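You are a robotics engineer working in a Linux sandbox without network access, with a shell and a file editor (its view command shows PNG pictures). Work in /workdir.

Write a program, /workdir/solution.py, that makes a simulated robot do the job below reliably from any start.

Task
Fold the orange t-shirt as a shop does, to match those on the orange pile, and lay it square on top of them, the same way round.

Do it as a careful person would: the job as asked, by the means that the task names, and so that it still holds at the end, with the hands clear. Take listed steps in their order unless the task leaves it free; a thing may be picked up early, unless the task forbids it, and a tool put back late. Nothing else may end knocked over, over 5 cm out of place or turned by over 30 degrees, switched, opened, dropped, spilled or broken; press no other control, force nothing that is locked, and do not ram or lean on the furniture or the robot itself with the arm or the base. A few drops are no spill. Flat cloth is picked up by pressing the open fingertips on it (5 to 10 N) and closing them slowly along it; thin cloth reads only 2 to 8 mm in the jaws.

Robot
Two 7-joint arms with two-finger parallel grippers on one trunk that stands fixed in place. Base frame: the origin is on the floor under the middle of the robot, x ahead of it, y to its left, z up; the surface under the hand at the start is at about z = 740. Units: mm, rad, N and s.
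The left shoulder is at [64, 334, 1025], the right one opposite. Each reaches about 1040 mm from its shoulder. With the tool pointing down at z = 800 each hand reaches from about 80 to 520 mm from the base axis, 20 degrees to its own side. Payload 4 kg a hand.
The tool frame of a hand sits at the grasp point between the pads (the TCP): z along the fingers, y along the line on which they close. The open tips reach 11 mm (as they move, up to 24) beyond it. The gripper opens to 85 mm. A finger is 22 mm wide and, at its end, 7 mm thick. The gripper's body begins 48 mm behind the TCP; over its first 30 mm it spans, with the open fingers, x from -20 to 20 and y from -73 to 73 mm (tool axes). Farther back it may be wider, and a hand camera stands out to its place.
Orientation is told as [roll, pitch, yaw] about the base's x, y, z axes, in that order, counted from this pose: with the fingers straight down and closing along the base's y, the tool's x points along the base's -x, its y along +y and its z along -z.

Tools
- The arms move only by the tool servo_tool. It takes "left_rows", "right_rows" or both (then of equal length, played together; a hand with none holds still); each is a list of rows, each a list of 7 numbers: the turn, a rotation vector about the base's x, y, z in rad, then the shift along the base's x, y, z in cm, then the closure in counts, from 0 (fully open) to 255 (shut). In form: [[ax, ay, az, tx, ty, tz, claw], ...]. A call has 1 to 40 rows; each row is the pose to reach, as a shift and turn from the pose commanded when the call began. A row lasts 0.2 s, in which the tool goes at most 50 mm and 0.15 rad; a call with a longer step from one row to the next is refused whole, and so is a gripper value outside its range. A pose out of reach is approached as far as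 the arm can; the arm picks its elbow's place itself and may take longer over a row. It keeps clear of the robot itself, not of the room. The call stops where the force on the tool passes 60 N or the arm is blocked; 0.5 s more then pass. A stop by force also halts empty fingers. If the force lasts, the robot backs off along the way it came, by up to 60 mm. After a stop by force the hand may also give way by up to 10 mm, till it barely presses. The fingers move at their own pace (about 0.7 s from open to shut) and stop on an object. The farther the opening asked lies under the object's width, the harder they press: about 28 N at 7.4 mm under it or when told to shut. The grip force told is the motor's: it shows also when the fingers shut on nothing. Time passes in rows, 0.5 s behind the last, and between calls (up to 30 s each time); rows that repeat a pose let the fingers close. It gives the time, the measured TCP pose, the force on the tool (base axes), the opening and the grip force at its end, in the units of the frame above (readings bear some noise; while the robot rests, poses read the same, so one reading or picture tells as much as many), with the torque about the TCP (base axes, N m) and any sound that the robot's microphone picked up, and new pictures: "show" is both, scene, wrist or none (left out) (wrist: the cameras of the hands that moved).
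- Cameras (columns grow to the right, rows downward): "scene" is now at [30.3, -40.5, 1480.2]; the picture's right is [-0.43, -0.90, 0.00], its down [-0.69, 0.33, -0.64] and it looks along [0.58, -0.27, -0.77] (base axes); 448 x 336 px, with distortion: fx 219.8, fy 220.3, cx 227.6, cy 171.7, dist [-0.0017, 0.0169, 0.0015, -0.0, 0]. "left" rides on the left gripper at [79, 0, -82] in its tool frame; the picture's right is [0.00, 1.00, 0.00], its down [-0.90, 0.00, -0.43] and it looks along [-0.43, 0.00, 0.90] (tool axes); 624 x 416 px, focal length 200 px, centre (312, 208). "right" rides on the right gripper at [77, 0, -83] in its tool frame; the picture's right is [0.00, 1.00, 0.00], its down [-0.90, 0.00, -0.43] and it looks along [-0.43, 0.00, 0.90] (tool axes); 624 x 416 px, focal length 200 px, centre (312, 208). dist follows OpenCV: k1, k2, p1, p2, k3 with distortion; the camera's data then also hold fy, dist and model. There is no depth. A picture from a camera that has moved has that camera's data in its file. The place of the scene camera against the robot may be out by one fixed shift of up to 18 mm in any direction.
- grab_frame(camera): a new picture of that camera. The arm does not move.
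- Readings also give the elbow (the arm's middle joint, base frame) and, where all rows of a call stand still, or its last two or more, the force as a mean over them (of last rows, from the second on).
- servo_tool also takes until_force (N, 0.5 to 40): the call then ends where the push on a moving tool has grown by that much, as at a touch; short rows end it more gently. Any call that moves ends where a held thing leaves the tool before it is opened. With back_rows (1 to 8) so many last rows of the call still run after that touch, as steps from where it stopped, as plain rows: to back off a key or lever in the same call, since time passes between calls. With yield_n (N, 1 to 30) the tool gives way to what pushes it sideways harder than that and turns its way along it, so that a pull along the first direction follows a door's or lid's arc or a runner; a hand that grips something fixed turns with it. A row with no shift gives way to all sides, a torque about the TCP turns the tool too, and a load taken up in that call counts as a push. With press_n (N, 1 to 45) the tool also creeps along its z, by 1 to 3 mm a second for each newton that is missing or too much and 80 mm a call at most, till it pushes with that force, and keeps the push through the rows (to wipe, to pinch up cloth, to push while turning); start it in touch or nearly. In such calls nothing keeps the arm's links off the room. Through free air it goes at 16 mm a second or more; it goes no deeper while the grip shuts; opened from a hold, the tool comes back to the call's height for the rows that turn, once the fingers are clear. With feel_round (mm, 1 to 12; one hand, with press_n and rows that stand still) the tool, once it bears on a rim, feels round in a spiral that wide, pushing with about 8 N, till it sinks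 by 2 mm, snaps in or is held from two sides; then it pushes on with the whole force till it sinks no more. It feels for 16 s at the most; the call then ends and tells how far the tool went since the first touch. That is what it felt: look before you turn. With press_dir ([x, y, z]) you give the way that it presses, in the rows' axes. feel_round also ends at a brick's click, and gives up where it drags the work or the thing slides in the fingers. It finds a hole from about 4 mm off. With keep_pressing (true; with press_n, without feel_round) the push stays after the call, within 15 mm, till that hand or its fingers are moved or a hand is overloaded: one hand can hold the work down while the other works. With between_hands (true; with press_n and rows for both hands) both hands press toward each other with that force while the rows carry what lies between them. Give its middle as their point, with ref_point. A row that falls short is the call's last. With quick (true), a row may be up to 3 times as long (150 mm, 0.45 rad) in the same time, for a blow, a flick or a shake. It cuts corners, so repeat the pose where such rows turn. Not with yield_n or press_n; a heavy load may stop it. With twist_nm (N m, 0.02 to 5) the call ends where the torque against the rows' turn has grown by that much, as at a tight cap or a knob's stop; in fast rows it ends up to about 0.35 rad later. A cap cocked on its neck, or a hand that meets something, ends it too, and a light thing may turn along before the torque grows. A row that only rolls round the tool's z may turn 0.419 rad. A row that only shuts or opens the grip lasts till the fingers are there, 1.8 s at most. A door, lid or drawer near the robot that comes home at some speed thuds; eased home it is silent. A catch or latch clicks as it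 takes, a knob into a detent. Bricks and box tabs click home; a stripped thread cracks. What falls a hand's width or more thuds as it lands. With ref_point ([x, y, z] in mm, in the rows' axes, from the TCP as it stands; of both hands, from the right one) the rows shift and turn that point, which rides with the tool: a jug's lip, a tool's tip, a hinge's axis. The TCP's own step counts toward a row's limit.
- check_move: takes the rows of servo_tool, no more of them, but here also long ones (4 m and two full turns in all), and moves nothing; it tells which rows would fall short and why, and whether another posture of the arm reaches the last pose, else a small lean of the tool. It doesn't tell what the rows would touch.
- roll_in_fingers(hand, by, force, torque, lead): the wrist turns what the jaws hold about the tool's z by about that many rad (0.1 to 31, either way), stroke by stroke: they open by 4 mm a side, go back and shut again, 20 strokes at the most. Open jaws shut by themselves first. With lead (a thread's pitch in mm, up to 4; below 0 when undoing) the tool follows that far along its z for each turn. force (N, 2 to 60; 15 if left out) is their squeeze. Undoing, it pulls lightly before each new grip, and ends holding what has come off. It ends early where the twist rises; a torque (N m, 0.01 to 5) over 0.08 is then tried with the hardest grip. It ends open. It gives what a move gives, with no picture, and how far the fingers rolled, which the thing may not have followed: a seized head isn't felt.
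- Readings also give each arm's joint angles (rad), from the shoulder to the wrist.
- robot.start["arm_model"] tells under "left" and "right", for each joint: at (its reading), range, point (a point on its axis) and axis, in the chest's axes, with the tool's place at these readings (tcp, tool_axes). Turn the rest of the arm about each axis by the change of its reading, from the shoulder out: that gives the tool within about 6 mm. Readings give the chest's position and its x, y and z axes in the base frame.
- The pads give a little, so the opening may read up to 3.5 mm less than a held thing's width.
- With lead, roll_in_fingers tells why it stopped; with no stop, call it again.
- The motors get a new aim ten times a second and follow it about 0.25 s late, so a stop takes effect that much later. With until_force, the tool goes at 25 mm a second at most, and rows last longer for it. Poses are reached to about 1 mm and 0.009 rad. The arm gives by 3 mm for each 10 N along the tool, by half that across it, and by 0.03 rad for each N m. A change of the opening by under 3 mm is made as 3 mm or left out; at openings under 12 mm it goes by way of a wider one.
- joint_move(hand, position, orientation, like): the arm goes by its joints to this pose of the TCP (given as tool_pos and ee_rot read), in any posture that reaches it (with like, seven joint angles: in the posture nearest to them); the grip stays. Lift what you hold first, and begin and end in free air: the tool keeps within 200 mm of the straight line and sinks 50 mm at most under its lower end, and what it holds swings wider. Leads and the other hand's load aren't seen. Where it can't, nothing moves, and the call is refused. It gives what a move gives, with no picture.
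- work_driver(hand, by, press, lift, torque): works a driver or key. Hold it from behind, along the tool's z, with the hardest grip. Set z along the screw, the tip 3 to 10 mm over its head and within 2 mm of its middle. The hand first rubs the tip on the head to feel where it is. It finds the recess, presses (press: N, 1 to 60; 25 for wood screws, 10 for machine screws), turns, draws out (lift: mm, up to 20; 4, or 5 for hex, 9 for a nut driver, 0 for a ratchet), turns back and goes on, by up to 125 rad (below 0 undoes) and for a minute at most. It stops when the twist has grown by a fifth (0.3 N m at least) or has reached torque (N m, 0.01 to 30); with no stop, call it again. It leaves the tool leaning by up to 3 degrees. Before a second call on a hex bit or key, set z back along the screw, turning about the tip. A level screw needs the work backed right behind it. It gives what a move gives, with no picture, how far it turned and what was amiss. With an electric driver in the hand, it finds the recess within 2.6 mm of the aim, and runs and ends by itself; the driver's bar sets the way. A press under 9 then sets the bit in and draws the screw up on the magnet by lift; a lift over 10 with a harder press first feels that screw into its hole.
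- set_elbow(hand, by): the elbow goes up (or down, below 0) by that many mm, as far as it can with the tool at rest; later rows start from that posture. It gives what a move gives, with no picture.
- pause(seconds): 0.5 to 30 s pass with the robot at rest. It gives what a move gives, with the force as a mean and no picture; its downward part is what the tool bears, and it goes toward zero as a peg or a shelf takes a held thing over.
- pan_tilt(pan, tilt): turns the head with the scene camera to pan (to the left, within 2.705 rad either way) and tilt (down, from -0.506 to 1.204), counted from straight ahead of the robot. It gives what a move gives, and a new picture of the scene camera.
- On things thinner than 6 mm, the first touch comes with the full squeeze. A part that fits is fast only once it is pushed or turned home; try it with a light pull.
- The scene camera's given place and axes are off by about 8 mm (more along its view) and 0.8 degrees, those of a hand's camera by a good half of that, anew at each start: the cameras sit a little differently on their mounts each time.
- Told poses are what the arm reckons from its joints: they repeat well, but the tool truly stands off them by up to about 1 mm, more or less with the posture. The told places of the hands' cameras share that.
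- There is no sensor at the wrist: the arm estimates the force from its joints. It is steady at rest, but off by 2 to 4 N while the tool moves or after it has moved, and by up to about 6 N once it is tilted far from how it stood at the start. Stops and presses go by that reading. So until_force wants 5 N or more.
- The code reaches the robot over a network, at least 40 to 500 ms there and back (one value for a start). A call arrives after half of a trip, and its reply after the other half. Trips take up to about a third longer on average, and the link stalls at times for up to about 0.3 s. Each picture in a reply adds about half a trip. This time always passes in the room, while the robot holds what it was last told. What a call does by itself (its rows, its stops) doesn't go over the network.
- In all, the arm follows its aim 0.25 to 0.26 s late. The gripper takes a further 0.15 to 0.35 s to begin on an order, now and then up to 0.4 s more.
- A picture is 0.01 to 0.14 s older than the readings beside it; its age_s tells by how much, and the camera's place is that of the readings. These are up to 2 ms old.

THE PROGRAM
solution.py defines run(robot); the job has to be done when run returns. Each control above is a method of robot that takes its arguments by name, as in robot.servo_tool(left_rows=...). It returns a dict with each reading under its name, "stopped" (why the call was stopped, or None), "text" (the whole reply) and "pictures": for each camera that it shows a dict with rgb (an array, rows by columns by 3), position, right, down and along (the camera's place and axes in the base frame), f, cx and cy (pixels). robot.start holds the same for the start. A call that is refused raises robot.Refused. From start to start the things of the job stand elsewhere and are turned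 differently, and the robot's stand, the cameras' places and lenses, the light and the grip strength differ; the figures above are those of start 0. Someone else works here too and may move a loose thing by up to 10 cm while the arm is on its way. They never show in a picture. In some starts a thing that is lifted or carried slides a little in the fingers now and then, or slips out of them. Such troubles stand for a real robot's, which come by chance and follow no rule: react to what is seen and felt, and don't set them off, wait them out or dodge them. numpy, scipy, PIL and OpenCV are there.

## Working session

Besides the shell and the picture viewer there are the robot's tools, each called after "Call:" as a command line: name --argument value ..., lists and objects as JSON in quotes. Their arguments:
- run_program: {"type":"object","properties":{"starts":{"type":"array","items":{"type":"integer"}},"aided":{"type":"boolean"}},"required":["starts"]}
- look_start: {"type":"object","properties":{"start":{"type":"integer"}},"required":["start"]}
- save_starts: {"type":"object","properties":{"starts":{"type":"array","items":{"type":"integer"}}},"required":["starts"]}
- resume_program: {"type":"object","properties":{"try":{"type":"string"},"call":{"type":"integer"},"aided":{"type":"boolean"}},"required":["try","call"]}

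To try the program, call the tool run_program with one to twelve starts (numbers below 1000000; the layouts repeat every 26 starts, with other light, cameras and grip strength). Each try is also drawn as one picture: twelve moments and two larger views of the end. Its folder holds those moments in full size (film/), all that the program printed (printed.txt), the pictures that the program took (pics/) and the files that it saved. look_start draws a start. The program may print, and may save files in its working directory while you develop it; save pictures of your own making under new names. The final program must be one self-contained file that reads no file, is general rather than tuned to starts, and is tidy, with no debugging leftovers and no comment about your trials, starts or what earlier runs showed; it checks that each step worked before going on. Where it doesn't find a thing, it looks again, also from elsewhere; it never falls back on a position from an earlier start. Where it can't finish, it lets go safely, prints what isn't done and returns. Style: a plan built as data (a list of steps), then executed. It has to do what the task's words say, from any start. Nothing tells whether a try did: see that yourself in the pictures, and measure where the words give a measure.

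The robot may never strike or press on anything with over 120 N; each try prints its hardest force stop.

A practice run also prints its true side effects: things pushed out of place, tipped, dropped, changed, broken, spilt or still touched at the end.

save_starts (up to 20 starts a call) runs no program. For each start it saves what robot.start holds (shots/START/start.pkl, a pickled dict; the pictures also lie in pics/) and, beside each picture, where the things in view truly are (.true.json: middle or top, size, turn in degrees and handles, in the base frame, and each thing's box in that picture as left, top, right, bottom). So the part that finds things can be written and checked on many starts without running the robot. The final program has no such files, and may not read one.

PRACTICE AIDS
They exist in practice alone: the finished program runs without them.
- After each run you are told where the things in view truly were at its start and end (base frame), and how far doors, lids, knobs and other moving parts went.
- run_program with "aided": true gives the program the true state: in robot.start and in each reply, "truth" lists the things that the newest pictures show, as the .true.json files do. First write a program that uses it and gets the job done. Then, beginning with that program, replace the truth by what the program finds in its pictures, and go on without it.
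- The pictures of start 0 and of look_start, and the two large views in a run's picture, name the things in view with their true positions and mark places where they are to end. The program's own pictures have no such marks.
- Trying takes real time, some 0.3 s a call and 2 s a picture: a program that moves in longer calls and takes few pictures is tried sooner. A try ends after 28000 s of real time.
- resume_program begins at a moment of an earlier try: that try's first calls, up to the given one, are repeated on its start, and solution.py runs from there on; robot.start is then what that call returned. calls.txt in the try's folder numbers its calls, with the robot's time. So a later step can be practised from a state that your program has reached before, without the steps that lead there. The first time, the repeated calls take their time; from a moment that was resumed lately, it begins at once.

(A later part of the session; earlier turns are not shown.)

```bash
cd /workdir; cat src/f_job*
```

```text
# ---------------------------------------------------------------- the job

COLLAR_RIGHT = -90.
SHOULDER_EDGE, SHOULDER_SEAM = vec(582, 245), 191.
SIDE_HELD = 540.
SIDE_SPAN = (40., 590.)
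STRIP_WIDTHS = vec(264, 280)
FAR_FOLD, NEAR_FOLD = vec(131, 132), -143.
FOLD_LOSS = 12.
PILE_DISTANCE = 265.
WALL_GAP = 250.
FOLD_DEPTH, PULL_PER_LEAN = 34., .3
AWAY = [(340, 720), (385, 600), (450, 460), (550, 310), (690, 165), (880, 110)]


@dataclass
class Hold:
    """A way to take the shirt up by one side with both hands. `collar` is its bearing once it is laid again."""
    grips: dict
    collar: float = None
    merit: float = 0.
    last: bool = False

    @property
    def across(self):
        return self.grips[LEFT].point - self.grips[RIGHT].point

    @property
    def span(self):
        """How far apart the hands have to be for the cloth to be taut but not strained."""
        apart = norm(self.across)
        return apart + 15 + np.clip(SIDE_HELD - apart, 0, (.2 if self.last else .1) * apart)

    def cost(self):
        turn = abs(wrap(bearing(self.across) - 90))
        return contacts(self.grips)[1] + (turn / 60) ** 2 + 100 * (turn > 125) - self.merit


class Job(Site):
    """The steps of the job and their checks."""

    def __init__(self, robot):
        super().__init__(robot)
        self.shirt = self.outline = self.far_edge = self.packet = self.fold_edge = None
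        self.hangs = self.guesses = self.lays = 0

    # ---- finding things

    def spot_pile(self, views):
        """Takes the piece of cloth that is most like a folded shirt for the pile."""
        pieces = [piece for piece in TopView(views, *ROOM, (8., PILE_HEIGHT - 5)).pieces(60000.) if len(piece.edge) > 120]
        fits = [FOLDED.fit(piece.edge, Frame(piece.centre, 0.), 90, 40) for piece in pieces]
        self.pile, score = max(fits, key=lambda fit: fit[1], default=(None, 0.))
        if score < .38:
            self.pile = None
        return self.pile is not None

    def measure_table(self, views):
        low, high = TopView(views, *ROOM, (0.,)).table_bounds()
        self.low, self.high = low + 15, high - 15
        self.arms.wall = low[1] - WALL_GAP

    def work_middle(self, pile_y):
        """The y round which a shirt that lies across the table has room."""
        return min(max(100., pile_y + HALF_WIDTH + 50 + SHIRT_LENGTH / 2), self.high[1] - 100 - SHIRT_LENGTH / 2)

    def aside(self):
        """The y to which the pile has to go to leave room in front of the robot."""
        y, farthest = self.pile.origin[1], min(200., self.high[1] - 100 - SHIRT_LENGTH / 2) - SHIRT_LENGTH / 2 - 50 - HALF_WIDTH
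        return y if y < farthest else max(self.low[1] + HALF_WIDTH - 15, farthest - 70)

    def survey(self):
        robot, arms = self.robot, self.arms
        early = self.keep(robot.start)
        if not self.spot_pile(early):
            early = []
            for hand in HANDS:
                arms.swing_to(hand, self.lookout(420, SIDE[hand] * 340))
            for pan in (-.8, 0., .8):
                early += self.keep(robot.pan_tilt(pan=pan, tilt=.85))
            self.look(left=450., right=-340.)
            if not self.spot_pile(early + self.views):
                raise Mishap('the pile is not in sight')
        self.measure_table(early)
        self.middle = self.work_middle(self.aside())
        robot.pan_tilt(pan=math.atan2(self.middle - 60, 620), tilt=.85)
        arms.swing_to(LEFT, self.lookout(420, max(self.middle + 280, arms.tip(RIGHT)[1] + 400)))
        arms.swing_to(RIGHT, self.lookout(420, max(self.pile.origin[1] + 30, -800.)))
        self.look(x=420., right=max(self.pile.origin[1] + 30, -800.))
        views = self.views + [view for view in early if view.name != 'scene']
        for _ in range(2):
            calibrate(views, self.fixes, self.low, self.high)
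        self.measure_table(views)

    def check_survey(self):
        if not self.find_pile():
            raise Mishap('the pile is not where it was first seen')
        turned = self.pile.moved((0, 0), 180)
        if neckline(self.views, turned, PILE_HEIGHT) > .03 + 2 * neckline(self.views, self.pile, PILE_HEIGHT) > .03:
            self.pile = turned

    # ---- moving the pile

    def disturb_pile(self):
        """Notes where the pile belongs before it is first moved."""
        self.look_at_pile()
        if not self.find_pile():
            raise Mishap('the pile is not in sight')
        self.home = self.home or self.pile

    def straighten_pile(self):
        if self.home and abs(wrap(self.pile.angle - self.home.angle)) > 8:
            self.carry_pile(Frame(vec(self.home.origin[0], self.pile.origin[1]), self.home.angle))

    def clear_pile(self):
        """Takes the shirt off the pile again, where it has come to lie on it badly."""
        arms, pile = self.arms, self.pile
        self.look_at_pile()
        pieces = TopView(self.views, self.low - 60, self.high + 60, (8., 20.)).pieces(15000.)
        if len(pieces) == 1:
            end = pieces[0].farthest(Y)
            grip = self.grip(pile.place((100, 0)), Y, 60.) if self.on_pile(end.point, 80.) else self.corner_grip(end, 32.)
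            arms.move({RIGHT: self.lookout(470, grip.point[1] - 480)}, slack=200.)
            pinch(arms, {LEFT: grip})
            y = min(pile.origin[1] + 680, self.high[1] - 200)
            arms.move({LEFT: [Aim(above(grip.point + 80 * Y, 450)), Aim(above((520, y), 700)), Aim(above((540, y), 100))]}, slack=80.)
            self.let_go()
        self.pile_height = PILE_HEIGHT

    def make_room(self):
        if self.pile_height > PILE_HEIGHT:
            self.clear_pile()
        if self.pile.origin[1] - self.aside() > 40:
            self.disturb_pile()
            self.straighten_pile()
            self.push_pile(Frame(vec(self.pile.origin[0], self.aside()), self.pile.angle))
        self.middle = self.work_middle(self.pile.origin[1])
        self.look()

    def check_room(self):
        if self.pile.origin[1] - self.aside() > 60:
            raise Mishap('the pile is still in the way')

    # ---- opening the shirt out

    def pair(self, x, height, span):
        """Both hands level, `span` apart across the table."""
        y = min(self.middle + 30 + max(span - 620, 0) / 2, self.high[1] - 115 - span / 2)
        return {hand: Aim(above((x, y + SIDE[hand] * span / 2), height), 0., vec(30, 0)) for hand in HANDS}

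    def hang(self, piece):
        """Hangs the shirt from one corner, trails it along the table and takes its lowest point with the other hand.

        A shirt that is recognised is hung by its hem in the left hand or by a sleeve in the right, which turns its
        collar to the right. Hangs in a row try different corners. Returns the length of cloth between the hands."""
        arms, choices = self.arms, []
        for corner in piece.corners(6, 25.) or [piece.farthest(-X)]:
            grip, unwished = self.corner_grip(corner, 28., skew=66.), {LEFT: 0., RIGHT: 3.}
            if self.shirt:
                u, v = self.shirt.local(corner.point)
                unwished = {LEFT: 30. * (u > 100), RIGHT: 30. * (u < 360 or abs(v) < 200)}
            cost, hand = min((contacts({hand: grip})[1] + unwished[hand], hand) for hand in HANDS)
            choices.append((cost - corner.turn / 20 - norm(corner.point - piece.centre) / 50, hand, grip))
        choices.sort(key=lambda choice: choice[0])
        choices = [choice for choice in choices if choice[0] < choices[0][0] + 20][:3]
        _, hand, grip = choices[self.hangs % len(choices)]
        self.hangs, self.guesses, self.lays = self.hangs + 1, 0, 0
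        other, way = OTHER[hand], SIDE[hand]
        x = max(480., self.low[0] + 170)
        end = min(max(self.middle + 370, 520.), self.high[1] + 60) if hand == LEFT else min(self.middle - 330, -230.)
        if way * (arms.tip(other)[1] - grip.point[1]) > -350:
            arms.move({other: self.lookout(420, grip.point[1] - way * 420)}, slack=200.)
        pinch(arms, {hand: grip})
        start = end - way * 630
        watch = self.lookout(x - 90, start - way * 230)
        arms.move({hand: Aim(above((grip.point + (x, start)) / 2, 450), 0.), other: self.lookout(420, min(way * start - 450, way * arms.tip(other)[1]) * way)},
                  {hand: Aim(above((x, start), 860), None, vec(40, 0))}, {'rows': 3}, slack=120.)
        self.keep(arms.move({hand: Aim(above((x, start + way * 60), 760), None, vec(30, 0))},
                            {hand: Aim(above((x, end), 200)), other: watch}, {'rows': 1}, show='both', slack=80.))
        self.views = [view for view in self.views if view.name != hand]
        tail = min((piece.farthest(-way * Y) for piece in self.cloth((2., 14.))[1]), key=lambda corner: way * corner.point[1])
        pinch(arms, {other: self.corner_grip(tail, 28., skew=66.)})
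        return norm((arms.tip(LEFT) - arms.tip(RIGHT))[:2]) + 85

    def guessed_holds(self, piece):
        """Holds for an outline that is not recognised.

        A broad one is taken by its near corners. A triangle has a hem corner at its sharper end and a sleeve at its apex."""
        if piece.area > .65 * SHIRT.area:
            yield Hold({hand: self.corner_grip(piece.farthest(vec(-1, .8 * SIDE[hand])), 32.) for hand in HANDS})
        elif piece.area > .33 * SHIRT.area and np.ptp(piece.points[:, 1]) > 600:
            ends = {hand: piece.farthest(vec(.3, SIDE[hand])) for hand in HANDS}
            sharp = min(HANDS, key=lambda h: np.ptp(piece.points[np.abs(piece.points[:, 1] - ends[h].point[1]) < 150, 0]))
            apex = piece.farthest(-X).point
            shoulder = piece.corner_at(apex + 130 * unit(ends[OTHER[sharp]].point - apex), 4)
            yield Hold({sharp: self.corner_grip(ends[sharp], 32.), OTHER[sharp]: self.corner_grip(shoulder, 28.)}, SIDE[sharp] * COLLAR_RIGHT)

    def hem_corner(self, piece, frame, side):
        point = frame.place((0, side * HALF_HEM))
        near = [corner for corner in piece.corners() if norm(corner.point - point) < 75]
        return min(near, key=lambda corner: norm(corner.point - point), default=None)

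    def shoulder(self, piece, frame, side):
        """Where a sleeve's top edge begins. A pleat draws that out of place, so it is kept a seam's length from the collar."""
        outline = frame.local(piece.points) * (1, side)
        offs = np.linalg.norm(outline - SHOULDER_EDGE, axis=1)
        best = np.argmin(offs) if offs.min() < 35 else np.argmax(outline @ (1, .8))
        tips = [frame.local(corner.point) * (1, side) for corner in piece.corners(4, 31.)]
        tip = max((uv for uv in tips if uv[0] > 590 and 20 < uv[1] < 200), key=lambda uv: uv[1], default=None)
        if tip is not None and piece.area > .62 * SHIRT.area and norm(outline[best] - tip) < SHOULDER_SEAM - 20:
            best = np.argmin(np.abs(np.linalg.norm(outline - tip, axis=1) - SHOULDER_SEAM) + 1000 * (outline[:, 1] < tip[1] + 60))
        return piece.corner_at(piece.points[best], 4)

    def shirt_holds(self, top, piece, frame, hem_hand):
        """Holds by the hem and the shoulder of either side. The last one lays a flat shirt face down, collar to the right."""
        face_up = shows_print(self.views, frame.moved((PRINT_U, 0)))
        for side in (1, -1):
            hem = self.hem_corner(piece, frame, side)
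            if hem:
                whole = fullness(top, piece, frame, side)
                flat = whole > .65 and piece.area > .75 * SHIRT.area
                if flat:
                    hem = replace(hem, out=unit(hem.out - frame.axes[0]))
                grips = {hem_hand: self.corner_grip(hem, 32.), OTHER[hem_hand]: self.corner_grip(self.shoulder(piece, frame, side), 28.)}
                last = flat and hem_hand == LEFT and face_up == (side < 0) and piece.distance(frame.place(SHOULDER_EDGE * (1, side))) < 35
                far = (frame.axes[1] @ X) * side > .7
                yield Hold(grips, SIDE[hem_hand] * COLLAR_RIGHT, 12 * whole + 2 * last - 3 * far, last)

    def lift(self, height, span):
        """Lifts what both hands hold, brings them level and draws them `span` apart."""
        arms = self.arms
        middle, across = (arms.tip(LEFT) + arms.tip(RIGHT)) / 2, arms.tip(LEFT) - arms.tip(RIGHT)
        goal = sum(aim.tip for aim in self.pair(520, height, span).values()) / 2
        turn, yaws = wrap(90 - bearing(across)), {hand: arms.aim[hand].yaw for hand in HANDS}
        legs = []
        for share, rise in ((.1, .3), (.45, .65), (.8, .9), (1., 1.)):
            length, drop = norm(across) + share * (span - norm(across)), (1 - rise) * across[2]
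            half = np.append(toward(bearing(across) + share * turn) * math.sqrt(length ** 2 - drop ** 2), drop) / 2
            centre = middle + vec(share, share, rise) * (goal - middle)
            legs.append({hand: Aim(centre + SIDE[hand] * half, (1 - share) * yaws[hand], share * vec(50, 0)) for hand in HANDS})
        arms.move(*legs, {'rows': 2}, slack=60.)

    def lay_away(self, span, top):
        """Trails the shirt onto the table, away from the robot; the hands end low at its far edge.

        It is swung back while it hangs clear, and touches down as it moves away, so that no sleeve gets under it."""
        self.lift(top, span)
        shift = max(self.low[0] - 330, 0.)
        far = AWAY[-1][0] + shift
        while far > 700 and max(least_strain(hand, aim.tip) for hand, aim in self.pair(far + 25, 60, span).items()) > .3:
            far -= 10
        shift += max(far - AWAY[-1][0] - shift, -30.)
        legs = [self.pair(x + shift, height, span) for x, height in AWAY[:-1] if height <= top]
        self.keep(self.arms.move(*legs, {'speed': 300, **self.pair(far, AWAY[-1][1], span)}, {'rows': 1}, show='scene', slack=50.))

    def recognise(self, piece):
        """The frame of a shirt as it was laid, leaving out its rolled far edge, and how well the rest fits."""
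        edge = piece.edge[piece.edge[:, 0] < np.percentile(piece.points[:, 0], 97) - 60]
        if len(edge) < 100:
            return None, 0.
        fits = [SHIRT.fit(edge, Frame(piece.centre - SHIRT.middle, 0.), 180, 180, True)]
        if self.shirt:
            frame, score = SHIRT.fit(edge, self.shirt, 15, 70, True)
            fits.append((frame, score + .08))
        return max(fits, key=lambda fit: fit[1])

    def choose_hold(self, last):
        """The best two-handed hold for the shirt as it lies now, other than at the `last` places held.

        There is none for a shirt that lies open with its collar to the left: that has to be hung anew."""
        self.find_pile()
        top, (piece, *_) = self.cloth()
        holds = []

        def useful(hold):
            return hold.cost() < 40 and any(norm(hold.grips[hand].point - last[hand][:2]) > 130 for hand in HANDS)
        frame, score = self.recognise(piece) if piece.area > .45 * SHIRT.area else (None, 0.)
        self.shirt = frame if score > .33 else None
        if self.shirt:
            hem_hand = LEFT if abs(wrap(COLLAR_RIGHT - frame.angle)) < 118 else RIGHT
< truncated lines 283-311 >
...HANDS}},
                      {hand: Aim(arms.tip(hand) + vec(-10, SIDE[hand] * 25, 110)) for hand in HANDS})
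        raise Mishap('the shirt would not lie flat')

    def check_open(self):
        if len(self.arms.holding) < 2:
            raise Mishap('the shirt is no longer in the hands')
        edge = np.vstack([piece.edge for piece in self.cloth()[1]])
        edge = edge[self.shirt.local(edge)[:, 1] < 60]
        frame, score = SHIRT.fit(edge, self.shirt, 10, 60, True) if len(edge) > 100 else (None, 0.)
        if score < .3:
            raise Mishap('the shirt does not lie flat')
        self.shirt = spine(edge, frame, 60)[0]
        if min(self.shirt.local(self.arms.tip(hand))[1] for hand in HANDS) < 112:
            raise Mishap('the edge in the hands is rolled up')

    # ---- folding

    def finish_flap(self, side, goal):
        """Looks at the fold of a flap that is still in the hands, draws it in to the `goal` line and lets go."""
        arms, frame = self.arms, self.shirt
        inward = -side * frame.axes[1]
        for turn in range(3):
            try:
                excess = side * (border(self.cloth((3., 16.))[1], frame, 1, side, SIDE_SPAN) - goal)
            except Mishap:
                excess = vec(10, 10) * (turn == 0)
            if turn and excess.max() < 5:
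                break
            pulls = {hand: np.clip(1.9 * np.interp(frame.local(arms.tip(hand))[0], SIDE_SPAN, excess), -8, 70) for hand in HANDS}
            self.keep(arms.move({'speed': 100, **{hand: replace(arms.aim[hand], tip=above(arms.tip(hand)[:2] + pull * inward, 20))
                                                  for hand, pull in pulls.items()}}, {'rows': 1}, show='both'))
        self.look(*release(arms, inward), x=frame.origin[0] - 150)

    def fold_far_side(self):
        """Brings the edge that is still in the hands back over the shirt."""
        arms, frame, legs = self.arms, self.shirt, {}
        for hand in HANDS:
            u, v = frame.local(arms.tip(hand))
            end = min(250 - v, v - 10)
            legs[hand] = [Aim(above(frame.place((u, place)), height), None, vec(lean, 0))
                          for place, height, lean in (((v + end) / 2, 75, 30), (end + 10, 48, 35), (end, 28, 40))]
        self.keep(arms.move({'speed': 200, **legs}, {'rows': 1}, show='both'))
        self.finish_flap(1, FAR_FOLD)

    def check_far_side(self):
        top, (piece, *_) = self.cloth((3., 10.))
        frame, score = SHIRT.fit(piece.edge[self.shirt.local(piece.edge)[:, 1] < 100], self.shirt, 10, 60, True)
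        self.shirt, length, collar = spine(piece.edge, frame, 110)
        self.far_edge, self.outline = border([piece], self.shirt, 1, 1, SIDE_SPAN), piece
        if shows_print(self.views, frame.moved((PRINT_U, 0))):
            raise Mishap('the shirt lies face up')
        if score < .4 or collar < .73 or fullness(top, piece, frame, -1) < .8 or abs(length - NECK_U) > 24:
            raise Mishap('the shirt does not lie flat')
        if np.abs(self.far_edge - STRIP_WIDTHS / 2).max() > 27:
            raise Mishap('the far side is not folded in straight')

    def fold_sleeve(self):
        """Lays the near sleeve in on the back, so that the side, folded next, wraps it."""
        arms, frame = self.arms, self.shirt
        pinch(arms, {RIGHT: self.corner_grip(self.outline.farthest(vec(.2, -1) @ frame.axes), 30., skew=88.)})
        u, v = frame.local(arms.tip(RIGHT))
        end = frame.place((u, max(-2 * HALF_HEM - v, v + 110)))
        arms.move({'speed': 180, RIGHT: arc(arms.tip(RIGHT)[:2], end, 35, (25, 20))})
        self.look(*release(arms, frame.axes[1]), x=frame.origin[0] - 200)

    def check_sleeve(self):
        self.outline = piece = self.cloth((3., 10.))[1][0]
        if self.shirt.local(piece.points)[:, 1].min() < -HALF_HEM - 45:
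            raise Mishap('the near sleeve is not folded in')
        if np.abs(border([piece], self.shirt, 1, 1, SIDE_SPAN) - self.far_edge).max() > 20:
            raise Mishap('the shirt has moved')
        if not self.hem_corner(piece, self.shirt, -1):
            raise Mishap('the near corner of the hem is not in sight')

    def strip_x(self):
        """The x along which the narrow shirt is folded and stacked."""
        return max(520., self.low[0] + HALF_WIDTH + 30)

    def fold_near_side(self):
        """Takes the near side at the hem and the shoulder, draws the shirt nearer by it and folds it in."""
        arms, frame, piece = self.arms, self.shirt, self.outline
        hem, shoulder = self.hem_corner(piece, frame, -1), piece.corner_at(frame.place((570, -HALF_HEM)), 6)
        pinch(arms, {LEFT: self.corner_grip(hem, 32.), RIGHT: self.corner_grip(shoulder, 30.)})
        held = {hand: frame.local(arms.tip(hand)) for hand in HANDS}
        outline = Pattern(frame.local(piece.points))
        nearer = Frame(vec(self.strip_x(), frame.origin[1]), COLLAR_RIGHT)
        taut = {LEFT: vec(-8, 0), RIGHT: vec(12, 0)}
        self.keep(arms.move({'speed': 160, **{hand: [Aim(above(at.place(uv + taut[hand]), 45)) for at in (frame, nearer)]
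                                              for hand, uv in held.items()}}, {'rows': 1}, show='scene'))
        edge = np.vstack([part.edge for part in self.cloth((3., 10.))[1]])
        edge = edge[nearer.local(edge)[:, 1] > -60]
        seen, score = outline.fit(edge, nearer, 5, 30) if len(edge) > 60 else (None, 0.)
        self.shirt = frame = seen if score > .5 else nearer
        goal, legs = vec(self.far_edge[0] - STRIP_WIDTHS[0], NEAR_FOLD), {}
        for hand, (u, v) in held.items():
            line = np.interp(u, SIDE_SPAN, goal) - 8
            legs[hand] = arc(arms.tip(hand)[:2], frame.place((u + taut[hand][0] / 2, 2 * line - v)), .8 * (line - v) - 25, (45, 32))
        self.keep(arms.move({'speed': 220, **legs}, {'rows': 1}, show='both'))
        self.finish_flap(-1, goal)

    def straight(self, pieces, frame, span):
        """The frame midway between the shirt's long edges, and its widths at both ends of a span."""
        far, near = (border(pieces, frame, 1, sign, span) for sign in (1, -1))
        a, b = np.column_stack([span, (far + near) / 2])
        return frame.moved(a - a[0] * (b - a) / (b - a)[0], bearing(b - a)), far - near

    def check_strip(self):
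        self.outline = piece = self.cloth((3., 14.))[1][0]
        frame, widths = self.straight([piece], self.shirt, SIDE_SPAN)
        self.shirt = frame = frame.moved((border([piece], frame, 0, -1, (-110, 110)).mean(), 0))
        uv = frame.local(piece.points)
        if (np.abs(widths - STRIP_WIDTHS).max() > 25 or np.abs(uv[:, 1]).max() > widths.max() / 2 + 22
                or abs(uv[:, 0].max() - SHIRT_LENGTH) > 35):
            raise Mishap('the sides are not folded in straight')
        if np.ptp(uv[uv[:, 0] > SIDE_SPAN[1], 1]) < STRIP_WIDTHS[1] - 37:
            raise Mishap('the shoulders are folded in too far')

    def end_grips(self, frame, spots, outs, onward, **options):
        """Two grips side by side at one end of the shirt, in the hands that reach them and the places `onward` best."""
        choices = []
        for sides in ({LEFT: -1, RIGHT: 1}, {LEFT: 1, RIGHT: -1}):
            grips = {hand: self.grip(frame.place(spots[side]), outs[side] @ frame.axes, **options) for hand, side in sides.items()}
            aims, cost = contacts(grips)
            legs = [{hand: Aim(above(grip.point + shift, height)) for hand, grip in grips.items()} for shift, height in onward]
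            start = {hand: complete(hand, self.arms.aim[hand], aim) for hand, (aim, _) in aims.items()}
            choices.append((cost + 20 * route(start, legs)[2], grips))
        return min(choices, key=lambda choice: choice[0])[1]

    def fold_length(self):
        """Takes both shoulders, draws the strip along by them and lays them over on the hem."""
        arms, frame = self.arms, self.shirt
        length = frame.local(self.outline.points)[:, 0].max()
        hem_y = max(np.clip(self.low[1] + 850, min(290., self.high[1] - 110), 400.), self.pile.origin[1] + PILE_DISTANCE + 300)
        draw, u = max(frame.origin[1] - hem_y, 0.), length - 62
        end = length - FOLD_LOSS - 4 * HALF_LENGTH + 62 + 8
        ahead = frame.axes[0]
        grips = self.end_grips(frame, {side: (u, side * 108) for side in (1, -1)}, {side: vec(1, .5 * side) for side in (1, -1)},
                               [((draw - 40) * ahead, 120), ((draw + end - u) * ahead, 30)], gap=56.)
        pinch(arms, grips)
        held = {hand: frame.local(arms.tip(hand))[1] * 1.05 for hand in HANDS}
        frame = frame.moved((draw, 0))
        self.keep(arms.move({'speed': 160, **{hand: Aim(above(frame.place((u - 35, v)), 120)) for hand, v in held.items()}},
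                            {'rows': 1}, show='scene'))
        try:
            pieces = self.cloth((3., 14.))[1]
            frame = frame.moved((np.clip(border(pieces, frame, 0, -1, (-110, 110)).mean(), -40, 40), 0))
            seen = self.straight(pieces, frame, (30., 330.))[0]
            if draw > 60 and norm(seen.origin - frame.origin) < 35 and abs(seen.angle - frame.angle) < 6:
                frame = seen
        except Mishap:
            pass
        arms.move({'speed': 220, **{hand: arc(arms.tip(hand)[:2], frame.place((end, v)), .8 * (u - end) / 2 - 70, (120, 26), 10)
                                    for hand, v in held.items()}})
        self.packet = frame.moved((end - 62 + HALF_LENGTH, 0), 180)
        self.look(*release(arms, -ahead), x=400., left=self.packet.origin[1] + 200, right=self.packet.origin[1] - 200)

    def check_packet(self):
        """The collar may still be tucked under and make it short; being drawn along brings that out."""
        piece = self.cloth((4., 28.))[1][0]
        frame, widths = self.straight([piece], Frame(piece.centre, self.packet.angle), (-140, 110))
        fold = border([piece], frame, 0, -1, (-115, 115))
        self.packet, self.fold_edge = frame.moved((fold.mean() + HALF_LENGTH, 0)), fold - fold.mean() - HALF_LENGTH
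        if np.abs(widths - 2 * HALF_WIDTH).max() > 30 or not -55 < self.packet.local(piece.points)[:, 0].max() - HALF_LENGTH < 25:
            raise Mishap('the folded shirt is not the size of those on the pile')
        if not shows_print(self.views, self.packet.moved((-25, 0)), 28.):
            raise Mishap('the front of the folded shirt is not up')

    # ---- stacking

    def berth(self):
        """Where the pile stands in line with the folded shirt, ready for it."""
        return self.packet.moved((-HALF_LENGTH - PILE_DISTANCE, 0))

    def turn_pile(self):
        self.disturb_pile()
        goal = self.berth()
        if abs(wrap(self.pile.angle - goal.angle)) > 45 and goal.origin[1] - self.pile.origin[1] > 50:
            self.push_pile(Frame(vec(self.pile.origin[0], goal.origin[1]), self.pile.angle))
        self.carry_pile(goal)

    def check_berth(self):
        self.check_packet()
        if abs(self.packet.local(self.pile.origin)[1]) > 18 or abs(wrap(self.pile.angle - self.packet.angle)) > 5:
            raise Mishap('the pile is not in line with the folded shirt')

    def stack(self):
        """Draws the folded shirt up onto the pile by its fold. A hand that leans takes up cloth, so it stops short."""
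        arms, packet, pile = self.arms, self.packet, self.pile
        spots = {side: (edge + FOLD_DEPTH, side * 115) for side, edge in zip((-1, 1), self.fold_edge)}
        pinch(arms, self.end_grips(packet, spots, {side: vec(-1, 0) for side in spots},
                                   [(pile.origin - packet.origin, PILE_HEIGHT + 10)], gap=FOLD_DEPTH + 24, skew=0.))
        legs, ends = {}, {}
        for hand in HANDS:
            u, v = packet.local(arms.tip(hand))
            ends[hand] = end = vec(u - spots[np.sign(v)][0] + FOLD_DEPTH - 14 - HALF_LENGTH, v + 4)
            legs[hand] = [Aim(above(packet.place((u - 45, v)), 90))] + [
                Aim(above(pile.place(end + (ahead, 0)), height)) for ahead, height in ((320, 125), (130, 125), (55, 85))]
        self.pile_height = 1.5 * PILE_HEIGHT
        arms.move({'speed': 150, **legs})
        leans = {hand: arms.aim[hand].lean for hand in HANDS}
        arms.move({'speed': 100, **{hand: Aim(above(pile.place(ends[hand] - (PULL_PER_LEAN * lean @ pile.axes[0], 0)), PILE_HEIGHT + 12),
                                              None, lean) for hand, lean in leans.items()}})
        self.look_at_pile(*release(arms, -pile.axes[0]))

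    def overhang(self):
        """How far the shirt stands out over the pile, lengthwise and sideways."""
        overhead = [view for view in self.views if view.name == RIGHT]
        pieces = TopView(overhead, self.pile.origin - 450, self.pile.origin + 450, (PILE_HEIGHT + 17,)).pieces(15000.)
        if len(pieces) != 1:
            raise Mishap('the shirt is not on the pile')
        return np.abs(self.pile.local(pieces[0].points)).max(0) - (HALF_LENGTH, HALF_WIDTH)

    def check_stack(self):
        if np.any(self.overhang() > (26, 45)):
            raise Mishap('the shirt does not lie square on the pile')

    def neck_on_pile(self):
        """Looks closely at the collar of the shirt on the pile; returns where its neck lies in the pile's frame."""
        spot = self.pile.place((90, 0)) - 45 * X
        views = self.keep(self.arms.move({RIGHT: Aim(above(spot, 190), 0., vec(25, 0), gap=OPEN)}, {'rows': 2}, show='wrist', slack=60.))
        return find_collar(views[0], self.pile, PILE_HEIGHT + 9)[0]

    def centre_collar(self):
        """Where the collar has swung to one side, pinches the other shoulder and draws it across."""
        arms, pile = self.arms, self.pile
        off = self.neck_on_pile()[1]
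        if 16 < abs(off) < 60:
            way = -np.sign(off) * pile.axes[1]
            pinch(arms, {RIGHT: self.grip(pile.place((112, 0)) + min(84., 104 - abs(off)) * way, way, 44., skew=22.)})
            arms.move({'speed': 60, RIGHT: replace(arms.aim[RIGHT], tip=arms.tip(RIGHT) + np.append(abs(off) * way, -10))})
            arms.move(*release(arms, way))

    def check_collar(self):
        u, v = self.neck_on_pile()
        self.look_at_pile()
        if u < 130 or abs(v) > 21:
            raise Mishap('the collar is not over that of the pile')
        if self.overhang().max() > 26:
            raise Mishap('the shirt does not lie square on the pile')

    def put_pile_back(self):
        self.look_at_pile()
        self.find_pile()
        self.straighten_pile()
        if abs(self.pile.origin[1] - self.home.origin[1]) > 15:
            self.push_pile(self.home)
        if self.pile_is_off():
            self.carry_pile(self.home)

    def pile_is_off(self):
        return norm(self.pile.origin - self.home.origin) > 30 or abs(wrap(self.pile.angle - self.home.angle)) > 10

    def check_home(self):
        if self.pile_is_off():
            raise Mishap('the pile is not back in its place')
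```

```bash
cd /workdir; sed -n 272,318p src/f_job.py; cat src/g_plan.py src/c_moves.py
```

```text
        There is none for a shirt that lies open with its collar to the left: that has to be hung anew."""
        self.find_pile()
        top, (piece, *_) = self.cloth()
        holds = []

        def useful(hold):
            return hold.cost() < 40 and any(norm(hold.grips[hand].point - last[hand][:2]) > 130 for hand in HANDS)
        frame, score = self.recognise(piece) if piece.area > .45 * SHIRT.area else (None, 0.)
        self.shirt = frame if score > .33 else None
        if self.shirt:
            hem_hand = LEFT if abs(wrap(COLLAR_RIGHT - frame.angle)) < 118 else RIGHT
            if hem_hand == RIGHT and piece.area > .7 * SHIRT.area:
                return None
            holds = list(filter(useful, self.shirt_holds(top, piece, frame, hem_hand)))
        if not holds and self.guesses < 2:
            self.guesses += 1
            holds = list(filter(useful, self.guessed_holds(piece)))
        return min(holds, key=Hold.cost, default=None)

    def open_out(self):
        """Takes the shirt up and lays it out again, until it comes to lie face down with its far edge still in the hands."""
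        arms = self.arms
        last = {hand: SHOULDER[hand] for hand in HANDS}
        for _ in range(12):
            hold = self.choose_hold(last)
            if not hold or self.lays > (6 if hold.last else 4):
                length, self.shirt = self.hang(self.cloth((2., 14.))[1][0]), None
                self.lay_away(length, 620)
            else:
                self.lays, self.hangs, self.shirt = self.lays + 1, 0, None
                pinch(arms, hold.grips)
                self.lay_away(hold.span, 730)
                if hold.collar:
                    hand = LEFT if hold.collar == COLLAR_RIGHT else RIGHT
                    self.shirt = Frame(arms.tip(hand)[:2] + vec(-165, 20 * SIDE[hand]), hold.collar)
                if hold.last:
                    return
            arms.move({'speed': 200, **{hand: Aim(above(arms.tip(hand), 30), None, arms.aim[hand].lean) for hand in HANDS}}, slack=50.)
            arms.holding, last = set(), {hand: arms.tip(hand) for hand in HANDS}
            self.look({'rows': 3, **{hand: Aim(gap=34.) for hand in HANDS}},
                      {hand: Aim(arms.tip(hand) + vec(-10, SIDE[hand] * 25, 110)) for hand in HANDS})
        raise Mishap('the shirt would not lie flat')

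    def check_open(self):
        if len(self.arms.holding) < 2:
            raise Mishap('the shirt is no longer in the hands')
        edge = np.vstack([piece.edge for piece in self.cloth()[1]])


# ---------------------------------------------------------------- the plan

@dataclass
class Step:
    """`fallback` is how many steps to go back where a mishap has also undone the step before."""
    goal: str
    do: Callable
    check: Callable
    fallback: int = 0


PLAN = [
    Step('find the table, the pile and the shirt', Job.survey, Job.check_survey),
    Step('make room on the table', Job.make_room, Job.check_room),
    Step('lay the shirt out face down', Job.open_out, Job.check_open, 1),
    Step('fold in the far side', Job.fold_far_side, Job.check_far_side, 2),
    Step('fold in the near sleeve', Job.fold_sleeve, Job.check_sleeve, 3),
    Step('fold in the near side', Job.fold_near_side, Job.check_strip, 4),
    Step('fold the collar half over', Job.fold_length, Job.check_packet, 5),
    Step('set the pile in line with the shirt', Job.turn_pile, Job.check_berth, 6),
    Step('draw the shirt onto the pile', Job.stack, Job.check_stack, 7),
    Step('bring its collar to the middle', Job.centre_collar, Job.check_collar, 8),
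    Step('put the pile back', Job.put_pile_back, Job.check_home),
]
MOST_MISHAPS = 12


def succeeds(job, action):
    try:
        action(job)
    except (Mishap, job.robot.Refused) as trouble:
        print(f'setback: {trouble}')
        return False
    return True


def execute(job, index=0):
    """Works through the plan; returns the steps that are left undone."""
    mishaps = in_a_row = 0
    while index < len(PLAN) and mishaps <= MOST_MISHAPS:
        step = PLAN[index]
        if succeeds(job, step.do) and succeeds(job, step.check):
            index, in_a_row = index + 1, 0
            continue
        mishaps, in_a_row = mishaps + 1, in_a_row + 1
        succeeds(job, Job.let_go)
        if step.fallback and (in_a_row > 2 or not succeeds(job, PLAN[index - 1].check)):
            index -= step.fallback
    return PLAN[index:]


def run(robot):
    job = Job(robot)
    undone = execute(job)
    if undone and job.home and not succeeds(job, Job.put_pile_back):
        succeeds(job, Job.let_go)
    print('not done: ' + '; '.join(step.goal for step in undone) if undone else 'done')


# ---------------------------------------------------------------- handling cloth

@dataclass
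class Grip:
    """A pinch at `point`: one finger stands there while the other sweeps in from outside.

    `outs` lists the bearings from which it may come, each with what it counts against it."""
    point: np.ndarray
    outs: list
    gap: float
    floor: float = 0.


def contact_options(hand, grip):
    """Aims for a grip, which lean only so that both fingertips stay level, with their costs and skeletons."""
    tip, tilts = above(grip.point, grip.floor - 2.), np.arange(-64., 65., 4.)
    options, costs, points = [], [], []
    for (out, penalty), quarter in itertools.product(grip.outs, (90, -90)):
        yaw = out + quarter
        leans = tilts[:, None] * toward(yaw)
        axes = tool_axes(yaw, leans)
        options += [(Aim(tip + 11 * abs(math.sin(math.radians(tilt))) * UP, yaw, lean, True), toward(out))
                    for tilt, lean in zip(tilts, leans)]
        costs.append(penalty + 40 * strain(hand, tip + 12 * UP, axes) + (tilts / 40) ** 2
                     + (wrap(yaw - heading(hand, tip)) / 150) ** 2)
        points.append(skeleton(hand, tip, axes))
    costs, points = np.concatenate(costs), np.concatenate(points)
    keep = np.argsort(costs)[:90]
    return [options[k] for k in keep], costs[keep], points[keep]


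def contacts(grips):
    """The easiest aim and way out for one grip or two at once, and what they cost."""
    options = {hand: contact_options(hand, grip) for hand, grip in grips.items()}
    if len(options) == 1:
        (hand, (choices, costs, _)), = options.items()
        return {hand: choices[0]}, float(costs[0])
    (lefts, left_costs, left_points), (rights, right_costs, right_points) = options[LEFT], options[RIGHT]
    costs = left_costs[:, None] + right_costs + 20 * crowding(left_points[:, None], right_points[None])
    i, j = np.unravel_index(np.argmin(costs), costs.shape)
    return {LEFT: lefts[i], RIGHT: rights[j]}, float(costs.min())


def pinch(arms, grips):
    """Presses the open fingertips on the cloth, closes them along it and lifts a little.

    A hand that gets too little cloth tries again farther in."""
    aims = contacts(grips)[0]
    missing = list(grips)
    for deeper, enough in ((0., 1.7), (12., 1.4), (26., .6)):
        high, over, near, down, shut, up = {}, {}, {'speed': 200}, {'speed': 45}, {'ramp': True, 'rows': 4}, {'speed': 150}
        for hand in missing:
            (aim, out), gap = aims[hand], min(grips[hand].gap + deeper, OPEN)
            end = aim.tip - np.append(out, 0) * deeper
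            start = end + np.append(out, 0) * gap / 2
            high[hand] = replace(aim, tip=start + 190 * UP, firm=False, gap=gap) if not deeper else Aim(gap=gap)
            over[hand] = replace(aim, tip=start + 80 * UP)
            near[hand] = replace(aim, tip=start + 12 * UP)
            down[hand] = replace(aim, tip=start)
            shut[hand] = replace(aim, tip=end, gap=SHUT)
            up[hand] = replace(aim, tip=end + 25 * UP)
        arms.move({'rows': 3, **high}, over, slack=150.)
        arms.settle()
        if any(norm(arms.tip(hand) - aim.tip) > 10 for hand, aim in over.items()):
            arms.move(over)
        arms.move(near, down, shut, {'rows': 3}, up, slack=35.)
        arms.holding |= {hand for hand in missing if arms.gap(hand) >= enough}
        missing = [hand for hand in missing if hand not in arms.holding]
        if not missing:
            return
    raise Mishap(f'the {missing[0]} hand got no cloth')


def arc(start, end, rise, heights, steps=8):
    """Aims along the half ellipse on which an edge goes over, between two heights."""
    angles = np.linspace(0, math.pi, steps + 1)[1:]
    return [Aim(above(start + share * (end - start), heights[0] + share * (heights[1] - heights[0]) + rise * math.sin(angle)))
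            for angle, share in zip(angles, (1 - np.cos(angles)) / 2)]


def release(arms, way):
    """The legs that open the fingers a little and draw them off the cloth's edge along `way`."""
    hands, arms.holding = arms.holding, set()

    def shifted(along, up):
        return {hand: replace(arms.aim[hand], tip=arms.tip(hand) + np.append(way * along, up), gap=None, firm=up < 50)
                for hand in hands}
    return [{'rows': 3, **{hand: Aim(gap=30.) for hand in hands}}, {'speed': 120, **shifted(35, 6)}, shifted(45, 100)]
```

```bash
cd /workdir; cat src/a_head.py src/b_arms.py
```

```text
"""Shakes out a crumpled t-shirt, folds it shop style and lays it on the pile of folded ones.

Lengths are in mm and angles in degrees, in the base frame, unless a name says otherwise.
"""
import itertools
import math
import re
from dataclasses import dataclass, replace
from typing import Callable

import cv2
import numpy as np
from scipy import ndimage, optimize, stats
from scipy.spatial.transform import Rotation

LEFT, RIGHT = HANDS = ('left', 'right')
X, Y = np.eye(2)
UP = np.array([0., 0., 1.])
TABLE_Z = 740.


class Mishap(Exception):
    """A step did not do what it should; the hands let go and the job is taken up again."""


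def vec(*values):
    return np.array(values, float)


def norm(v):
    return float(np.linalg.norm(v))


def unit(v):
    return np.asarray(v, float) / max(norm(v), 1e-9)


def perp(v):
    return vec(-v[1], v[0])


def wrap(angle, period=360.):
    return (angle + period / 2) % period - period / 2


def bearing(v):
    return math.degrees(math.atan2(v[1], v[0]))


def toward(angle):
    return vec(math.cos(math.radians(angle)), math.sin(math.radians(angle)))


def above(xy, height):
    """The point that high over the table."""
    return vec(xy[0], xy[1], TABLE_Z + height)


# ---------------------------------------------------------------- arms

SHOULDER = {LEFT: vec(60, 335, 1025), RIGHT: vec(60, -335, 1025)}
SIDE = {LEFT: 1., RIGHT: -1.}
OTHER = {LEFT: RIGHT, RIGHT: LEFT}
UPPER_ARM, FOREARM, WRIST_TO_TCP = 420., 315., 309.
FINGERS_DOWN = np.diag([-1., 1., -1.])
ROW_SECONDS = 0.2
OPEN, SHUT = 85., 0.
LEANS = np.array([(a, b) for a in range(-120, 121, 8) for b in range(-120, 121, 8) if math.hypot(a, b) <= 120], float)


@dataclass
class Aim:
    """Where the fingertips go. Yaw is the camera's side; lean swings the fingers from straight down."""
    tip: np.ndarray = None
    yaw: float = None
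    lean: np.ndarray = None
    firm: bool = False
    gap: float = None


def tip_reach(gap):
    """How far the fingertips stand beyond the TCP at that opening."""
    return min(24., math.sqrt(57.15 ** 2 - (gap / 2 - 4.9) ** 2) - 32.)


def tool_axes(yaw, lean):
    lean = np.radians(np.asarray(lean, float))
    swing = Rotation.from_rotvec(np.stack([lean[..., 1], -lean[..., 0], 0 * lean[..., 0]], -1))
    return swing.as_matrix() @ Rotation.from_euler('z', yaw + 180, degrees=True).as_matrix() @ FINGERS_DOWN


def heading(hand, point):
    return bearing(np.asarray(point)[:2] - SHOULDER[hand][:2])


def nearest_yaw(hand, point, closing):
    """Of the two yaws that close the fingers along a line, the one with the camera away from the shoulder."""
    ahead = heading(hand, point)
    return ahead + wrap(bearing(closing) + 90 - ahead, 180)


def posture(hand, tip, axes):
    """Elbow-up joint angles (rad) for tool poses, with the wrist's distance and its level part from the shoulder."""
    wrist = tip - (WRIST_TO_TCP + 24) * axes[..., 2] - SHOULDER[hand]
    level = np.maximum(np.hypot(wrist[..., 0], wrist[..., 1]), 1e-6)
    span = np.linalg.norm(wrist, axis=-1)
    d = np.clip(span, 150, UPPER_ARM + FOREARM - 1)
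    shoulder = np.arctan2(level, wrist[..., 2]) - np.arccos((UPPER_ARM ** 2 + d * d - FOREARM ** 2) / (2 * UPPER_ARM * d))
    elbow = np.arccos((d * d - UPPER_ARM ** 2 - FOREARM ** 2) / (2 * UPPER_ARM * FOREARM))
    turn = np.arctan2(wrist[..., 1], wrist[..., 0])
    forearm = Rotation.from_euler('ZY', np.stack([turn, shoulder + elbow], -1)).as_matrix()
    m = np.swapaxes(forearm, -1, -2) @ axes
    roll = np.arctan2(m[..., 1, 2], m[..., 0, 2])
    bend = np.arccos(np.clip(m[..., 2, 2], -1, 1))
    spin = np.arctan2(-m[..., 2, 1], m[..., 2, 0])
    s = SIDE[hand]
    return np.stack([-s * turn, shoulder, 0 * turn, elbow, s * roll, bend, s * spin], -1), span, level


def strain(hand, tip, axes):
    """Zero for a pose that the arm takes with ease; about one where it nears a limit or the table, or swings out."""
    joints, span, level = posture(hand, tip, axes)
    joints = np.degrees(joints)
    body = tip[2] - 75 * axes[..., 2, 2] - 65 * np.abs(axes[..., 2, 1]) - 22 * np.abs(axes[..., 2, 0])
    camera = tip[2] - 105 * axes[..., 2, 2] + 85 * axes[..., 2, 0] - 30 - 35 * np.abs(axes[..., 2, 1])
    outward = SIDE[hand] * (tip[1] - (WRIST_TO_TCP + 24) * axes[..., 1, 2]) - max(SIDE[hand] * tip[1], SHOULDER[LEFT][1])
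    over = [(outward - 75) / 50, (span - 700) / 22, (300 - span) / 35, (190 - level) / 70, (joints[..., 5] - 103) / 9,
            (28 - joints[..., 5]) / 14, (np.abs(joints[..., 4]) - 85) / 35, (np.abs(joints[..., 6]) - 140) / 22,
            (TABLE_Z + 14 - np.minimum(body, camera)) / 8]
    return sum(np.maximum(o, 0) ** 2 for o in over)


def skeleton(hand, tip, axes):
    """Points along the upper arm, forearm and hand in the elbow-up posture."""
    joints = posture(hand, tip, axes)[0]
    turn, tilt = -SIDE[hand] * joints[..., 0], joints[..., 1]
    elbow = SHOULDER[hand] + UPPER_ARM * np.stack([np.sin(tilt) * np.cos(turn), np.sin(tilt) * np.sin(turn), np.cos(tilt)], -1)
    wrist = tip - (WRIST_TO_TCP + 24) * axes[..., 2]
    links = [(SHOULDER[hand], elbow), (elbow, wrist), (wrist, tip - 60 * axes[..., 2])]
    return np.stack([a + share * (b - a) for a, b in links for share in (.25, .5, .75, 1.)], -2)


def crowding(points, others):
    """Zero while two arms' skeletons keep well apart; about one where the robot would soon refuse to go on."""
    apart = np.linalg.norm(points[..., :, None, :] - others[..., None, :, :], axis=-1).min((-1, -2))
    return np.maximum((190 - apart) / 35, 0) ** 2


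def least_strain(hand, tip):
    return float(strain(hand, tip, tool_axes(heading(hand, tip), LEANS)).min())


def choose_leans(hand, aims, others):
    """Leans along a path that keep the arm at ease and off the other one, near the wished ones and smooth.

    Returns the aims with those leans and the worst discomfort on the way."""
    options, pains, back = [np.array([aims[0].lean])], [None], []
    total = np.zeros(1)
    for last, aim, other in zip(aims, aims[1:], others[1:]):
        leans = np.array([aim.lean]) if aim.firm else np.vstack([aim.lean, LEANS])
        axes = tool_axes(aim.yaw, leans)
        pain, unwished = strain(hand, aim.tip, axes), np.sum((leans - aim.lean) ** 2, 1) / 40 ** 2
        keep = np.argsort(40 * pain + unwished)[:200]
        leans, pain = leans[keep], pain[keep]
        pain += crowding(skeleton(hand, aim.tip, axes[keep]), skeleton(OTHER[hand], other.tip, tool_axes(other.yaw, other.lean)))
        change = np.sum((leans[:, None] - options[-1]) ** 2, -1) / (3 * (norm(aim.tip - last.tip) + 30))
        back.append(np.argmin(change + total, 1))
        total = 40 * pain + unwished[keep] + np.min(change + total, 1)
        options.append(leans)
        pains.append(pain)
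    pick, chosen, worst = int(np.argmin(total)), [], 0.
    for k in range(len(aims) - 1, 0, -1):
        chosen.append(replace(aims[k], lean=options[k][pick]))
        worst = max(worst, pains[k][pick])
        pick = back[k - 1][pick]
    return [aims[0]] + chosen[::-1], worst


def blend(a, b, share):
    return Aim(a.tip + share * (b.tip - a.tip), a.yaw + share * (b.yaw - a.yaw), a.lean + share * (b.lean - a.lean),
               a.firm and b.firm if share < 1 else b.firm, a.gap + share * (b.gap - a.gap))


def complete(hand, last, aim):
    """Fills in what an Aim leaves open."""
    gap = last.gap if aim.gap is None else aim.gap
    if aim.tip is None:
        return replace(last, gap=gap)
    ahead = heading(hand, aim.tip)
    return Aim(np.array(aim.tip, float), last.yaw if aim.yaw is None else ahead + wrap(aim.yaw - ahead),
               np.zeros(2) if aim.lean is None else np.array(aim.lean, float), aim.firm, gap)


def route(start, legs):
    """Waypoints for each hand that moves, where each leg ends among them, and the worst discomfort.

    A leg maps hands to an Aim or a list of them, and may give a speed (mm/s) and a least number of rows."""
    hands = [hand for hand in HANDS if any(hand in leg for leg in legs)]
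    wished, ends = {hand: [start[hand]] for hand in hands}, []
    for leg in legs:
        lists = {h: leg[h] if isinstance(leg[h], list) else [leg[h]] for h in hands if h in leg}
        for k in range(max([len(aims) for aims in lists.values()], default=1)):
            lasts = {h: wished[h][-1] for h in hands}
            goals = {h: complete(h, lasts[h], lists[h][k] if h in lists else Aim()) for h in hands}
            parts = max(1, math.ceil(max(norm(goals[h].tip - lasts[h].tip) for h in hands) / 100))
            for h in hands:
                wished[h] += [blend(lasts[h], goals[h], (i + 1) / parts) for i in range(parts)]
        ends.append(len(wished[hands[0]]) - 1)
    plans = []
    for order in itertools.permutations(hands):
        paths, worst = {h: wished.get(h, [start[h]] * (ends[-1] + 1)) for h in HANDS}, {}
        for hand in order + order[:-1]:
            paths[hand], worst[hand] = choose_leans(hand, wished[hand], paths[OTHER[hand]])
        unwished = np.mean([np.sum((aim.lean - wish.lean) ** 2) for h in hands for aim, wish in zip(paths[h], wished[h])])
        plans.append((max(worst.values()), unwished / 40 ** 2, {hand: paths[hand] for hand in hands}))
    worst, _, paths = min(plans, key=lambda plan: 4 * plan[0] + plan[1])
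    return paths, ends, worst


class Arms:
    """Turns fingertip paths into servo rows and keeps track of what was commanded."""

    def __init__(self, robot):
        self.robot = robot
        self.reading = robot.start
        self.holding = set()
        self.wall = -math.inf
        self.aim = {}
        for hand in HANDS:
            self.adopt(hand, OPEN if self.gap(hand) > 80 else self.gap(hand))

    def gap(self, hand):
        return self.reading[hand + '_finger_gap']

    def tip(self, hand):
        return self.aim[hand].tip.copy()

    def adopt(self, hand, gap):
        """Takes the measured pose as the commanded one."""
        axes = Rotation.from_euler('xyz', self.reading[hand + '_ee_rot']).as_matrix() @ FINGERS_DOWN
        tip = np.array(self.reading[hand + '_tool_pos']) + tip_reach(gap) * axes[:, 2]
        lean = unit(axes[:2, 2]) * math.degrees(math.acos(np.clip(-axes[2, 2], -1, 1)))
        yaw = bearing((tool_axes(0, lean).T @ axes)[:2, 0] * vec(1, -1))
        ahead = heading(hand, tip)
        self.aim[hand] = Aim(tip, ahead + wrap(yaw - ahead), lean, True, gap)

    @staticmethod
    def pose(aim):
        axes = tool_axes(aim.yaw, aim.lean)
        return aim.tip - tip_reach(aim.gap) * axes[:, 2], axes

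    def miss(self, hand):
        position, axes = self.pose(self.aim[hand])
        reached = Rotation.from_euler('xyz', self.reading[hand + '_ee_rot']).as_matrix() @ FINGERS_DOWN
        return norm(position - self.reading[hand + '_tool_pos']) + 100 * Rotation.from_matrix(axes @ reached.T).magnitude()

    def swing_to(self, hand, aim):
        """Goes to a pose in free air by the joints, ending with the elbow up."""
        position, axes = self.pose(aim)
        self.reading = self.robot.joint_move(
            hand=hand, position=position.tolist(),
            orientation=Rotation.from_matrix(axes @ FINGERS_DOWN).as_euler('xyz').tolist(),
            like=posture(hand, aim.tip, axes)[0].tolist())
        self.adopt(hand, self.aim[hand].gap)

    def settle(self):
        """Brings back an arm that has drifted from its elbow-up posture toward its limits, the other arm or the wall."""
        for hand, aim in self.aim.items():
            axes = self.pose(aim)[1]
            off = np.abs(posture(hand, aim.tip, axes)[0] - self.reading[hand + '_joint angles'])
            elbow, upright = self.reading[hand + '_elbow'], skeleton(hand, aim.tip, axes)[3]
            sunk = upright[2] - elbow[2]
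            if max(off[0], off[4]) > 1.7 and hand not in self.holding and aim.tip[2] > TABLE_Z + 150:
                self.swing_to(hand, aim)
            elif sunk > 15 or elbow[1] < min(self.wall + 190, upright[1] - 25):
                self.reading = self.robot.set_elbow(hand=hand, by=float(max(sunk, 0) + 15))

    def plan(self, legs):
        """The aims of the rows, one for each 0.2 s."""
        paths, ends, _ = route(self.aim, legs)
        hands = list(paths)
        rows = {hand: [] for hand in hands}
        for leg, first, last in zip(legs, [0] + ends, ends):
            speed = leg.get('speed', 420.)
            clock = np.cumsum([0.] + [max(self.seconds(paths[h][i], paths[h][i + 1], speed) for h in hands)
                                      for i in range(first, last)])
            count = max(leg.get('rows', 1), math.ceil(clock[-1] / ROW_SECONDS - 0.01))
            for place in np.interp(np.linspace(0, clock[-1], count + 1)[1:], clock, np.arange(first, last + 1)):
                i = min(int(place), last - 1)
                for hand in hands:
                    row = blend(paths[hand][i], paths[hand][i + 1], place - i)
                    rows[hand].append(row if leg.get('ramp') else replace(row, gap=paths[hand][last].gap))
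        return rows

    def seconds(self, a, b, speed):
        (p, r), (q, s) = self.pose(a), self.pose(replace(b, gap=a.gap))
        turn = max(Rotation.from_matrix(s @ r.T).magnitude(), math.radians(abs(b.yaw - a.yaw)))
        return max(norm(b.tip - a.tip) / speed, norm(q - p) / 600, turn / 1.1, 1e-4)

    def cramped(self, y):
        """Whether the right arm works near the wall with its hand at that y."""
        return max(y, SHOULDER[RIGHT][1]) < self.wall + 360

    def safe_rows(self, rows):
        """How many rows one call may play before the right elbow, which swings out as the wrist moves, could near the wall."""
        if not any(self.cramped(aim.tip[1]) for aim in rows.get(RIGHT, [])):
            return 40
        wrists = np.array([skeleton(RIGHT, aim.tip, self.pose(aim)[1])[7] for aim in [self.aim[RIGHT]] + rows[RIGHT][:40]])
        travel = np.cumsum(np.linalg.norm(np.diff(wrists, axis=0), axis=1))
        room = self.reading['right_elbow'][1] - self.wall - 110
        return int(np.searchsorted(travel, max(.8 * room, 130.))) or 1

    def move(self, *legs, slack=22., **options):
        """Plays the legs. Raises Mishap where a hand ends short of its place, is stopped or loses the cloth."""
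        if self.cramped(self.tip(RIGHT)[1]):
            self.settle()
        rows, setbacks = self.plan(legs), 0
        goals = {hand: aims[-1] for hand, aims in rows.items()}
        while True:
            count, size = len(next(iter(rows.values()))), self.safe_rows(rows)
            done = self.play({hand: aims[:size] for hand, aims in rows.items()},
                             {name: value for name, value in options.items() if name != 'show' or count <= size})
            if done == count or self.reading['stopped'] or setbacks > 4:
                break
            rows = {hand: aims[done:] for hand, aims in rows.items()}
            self.settle()
            if done < min(count, size):
                setbacks += 1
                rows = self.plan([{'ramp': True, 'speed': 250, **{hand: aims[::-3][::-1] for hand, aims in rows.items()}}])
        if 'until_force' not in options:
            for hand, goal in goals.items():
                if norm(self.tip(hand) - goal.tip) > slack or abs(self.gap(hand) - goal.gap) > 25:
                    raise Mishap(self.reading['stopped'] or f'the {hand} hand fell short of its place')
        return self.reading

    def play(self, rows, options):
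        """Makes one servo call and returns how many of its rows were played."""
        call = dict(options)
        for hand, aims in rows.items():
            poses = [self.pose(aim) for aim in [self.aim[hand]] + aims]
            call[hand + '_rows'] = [
                [*Rotation.from_matrix(r @ poses[0][1].T).as_rotvec().tolist(), *((p - poses[0][0]) / 10).tolist(),
                 int(np.clip(round(255 * (1 - aim.gap / OPEN)), 0, 255))] for (p, r), aim in zip(poses[1:], aims)]
            if any(norm(q - p) > 49 or Rotation.from_matrix(s @ r.T).magnitude() > 0.147
                   for (p, r), (q, s) in zip(poses, poses[1:])):
                call['quick'] = True
        self.reading = self.robot.servo_tool(**call)
        cut = [int(row) for row in re.findall(r'out of reach[^\n]*?row (\d+)', self.reading['text'])]
        done = min(cut + [len(aims) for aims in rows.values()])
        for hand, aims in rows.items():
            self.aim[hand] = replace(aims[done - 1], firm=True)
            if self.reading['stopped']:
                self.adopt(hand, SHUT if self.gap(hand) < 12 else self.gap(hand))
            elif cut or self.miss(hand) > 14:
                self.adopt(hand, self.aim[hand].gap)
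        lost = [hand for hand in self.holding if self.aim[hand].gap == SHUT and self.gap(hand) < .6]
        if lost:
            self.holding -= set(lost)
            raise Mishap(f'the {lost[0]} hand has no cloth in it')
        return done
```

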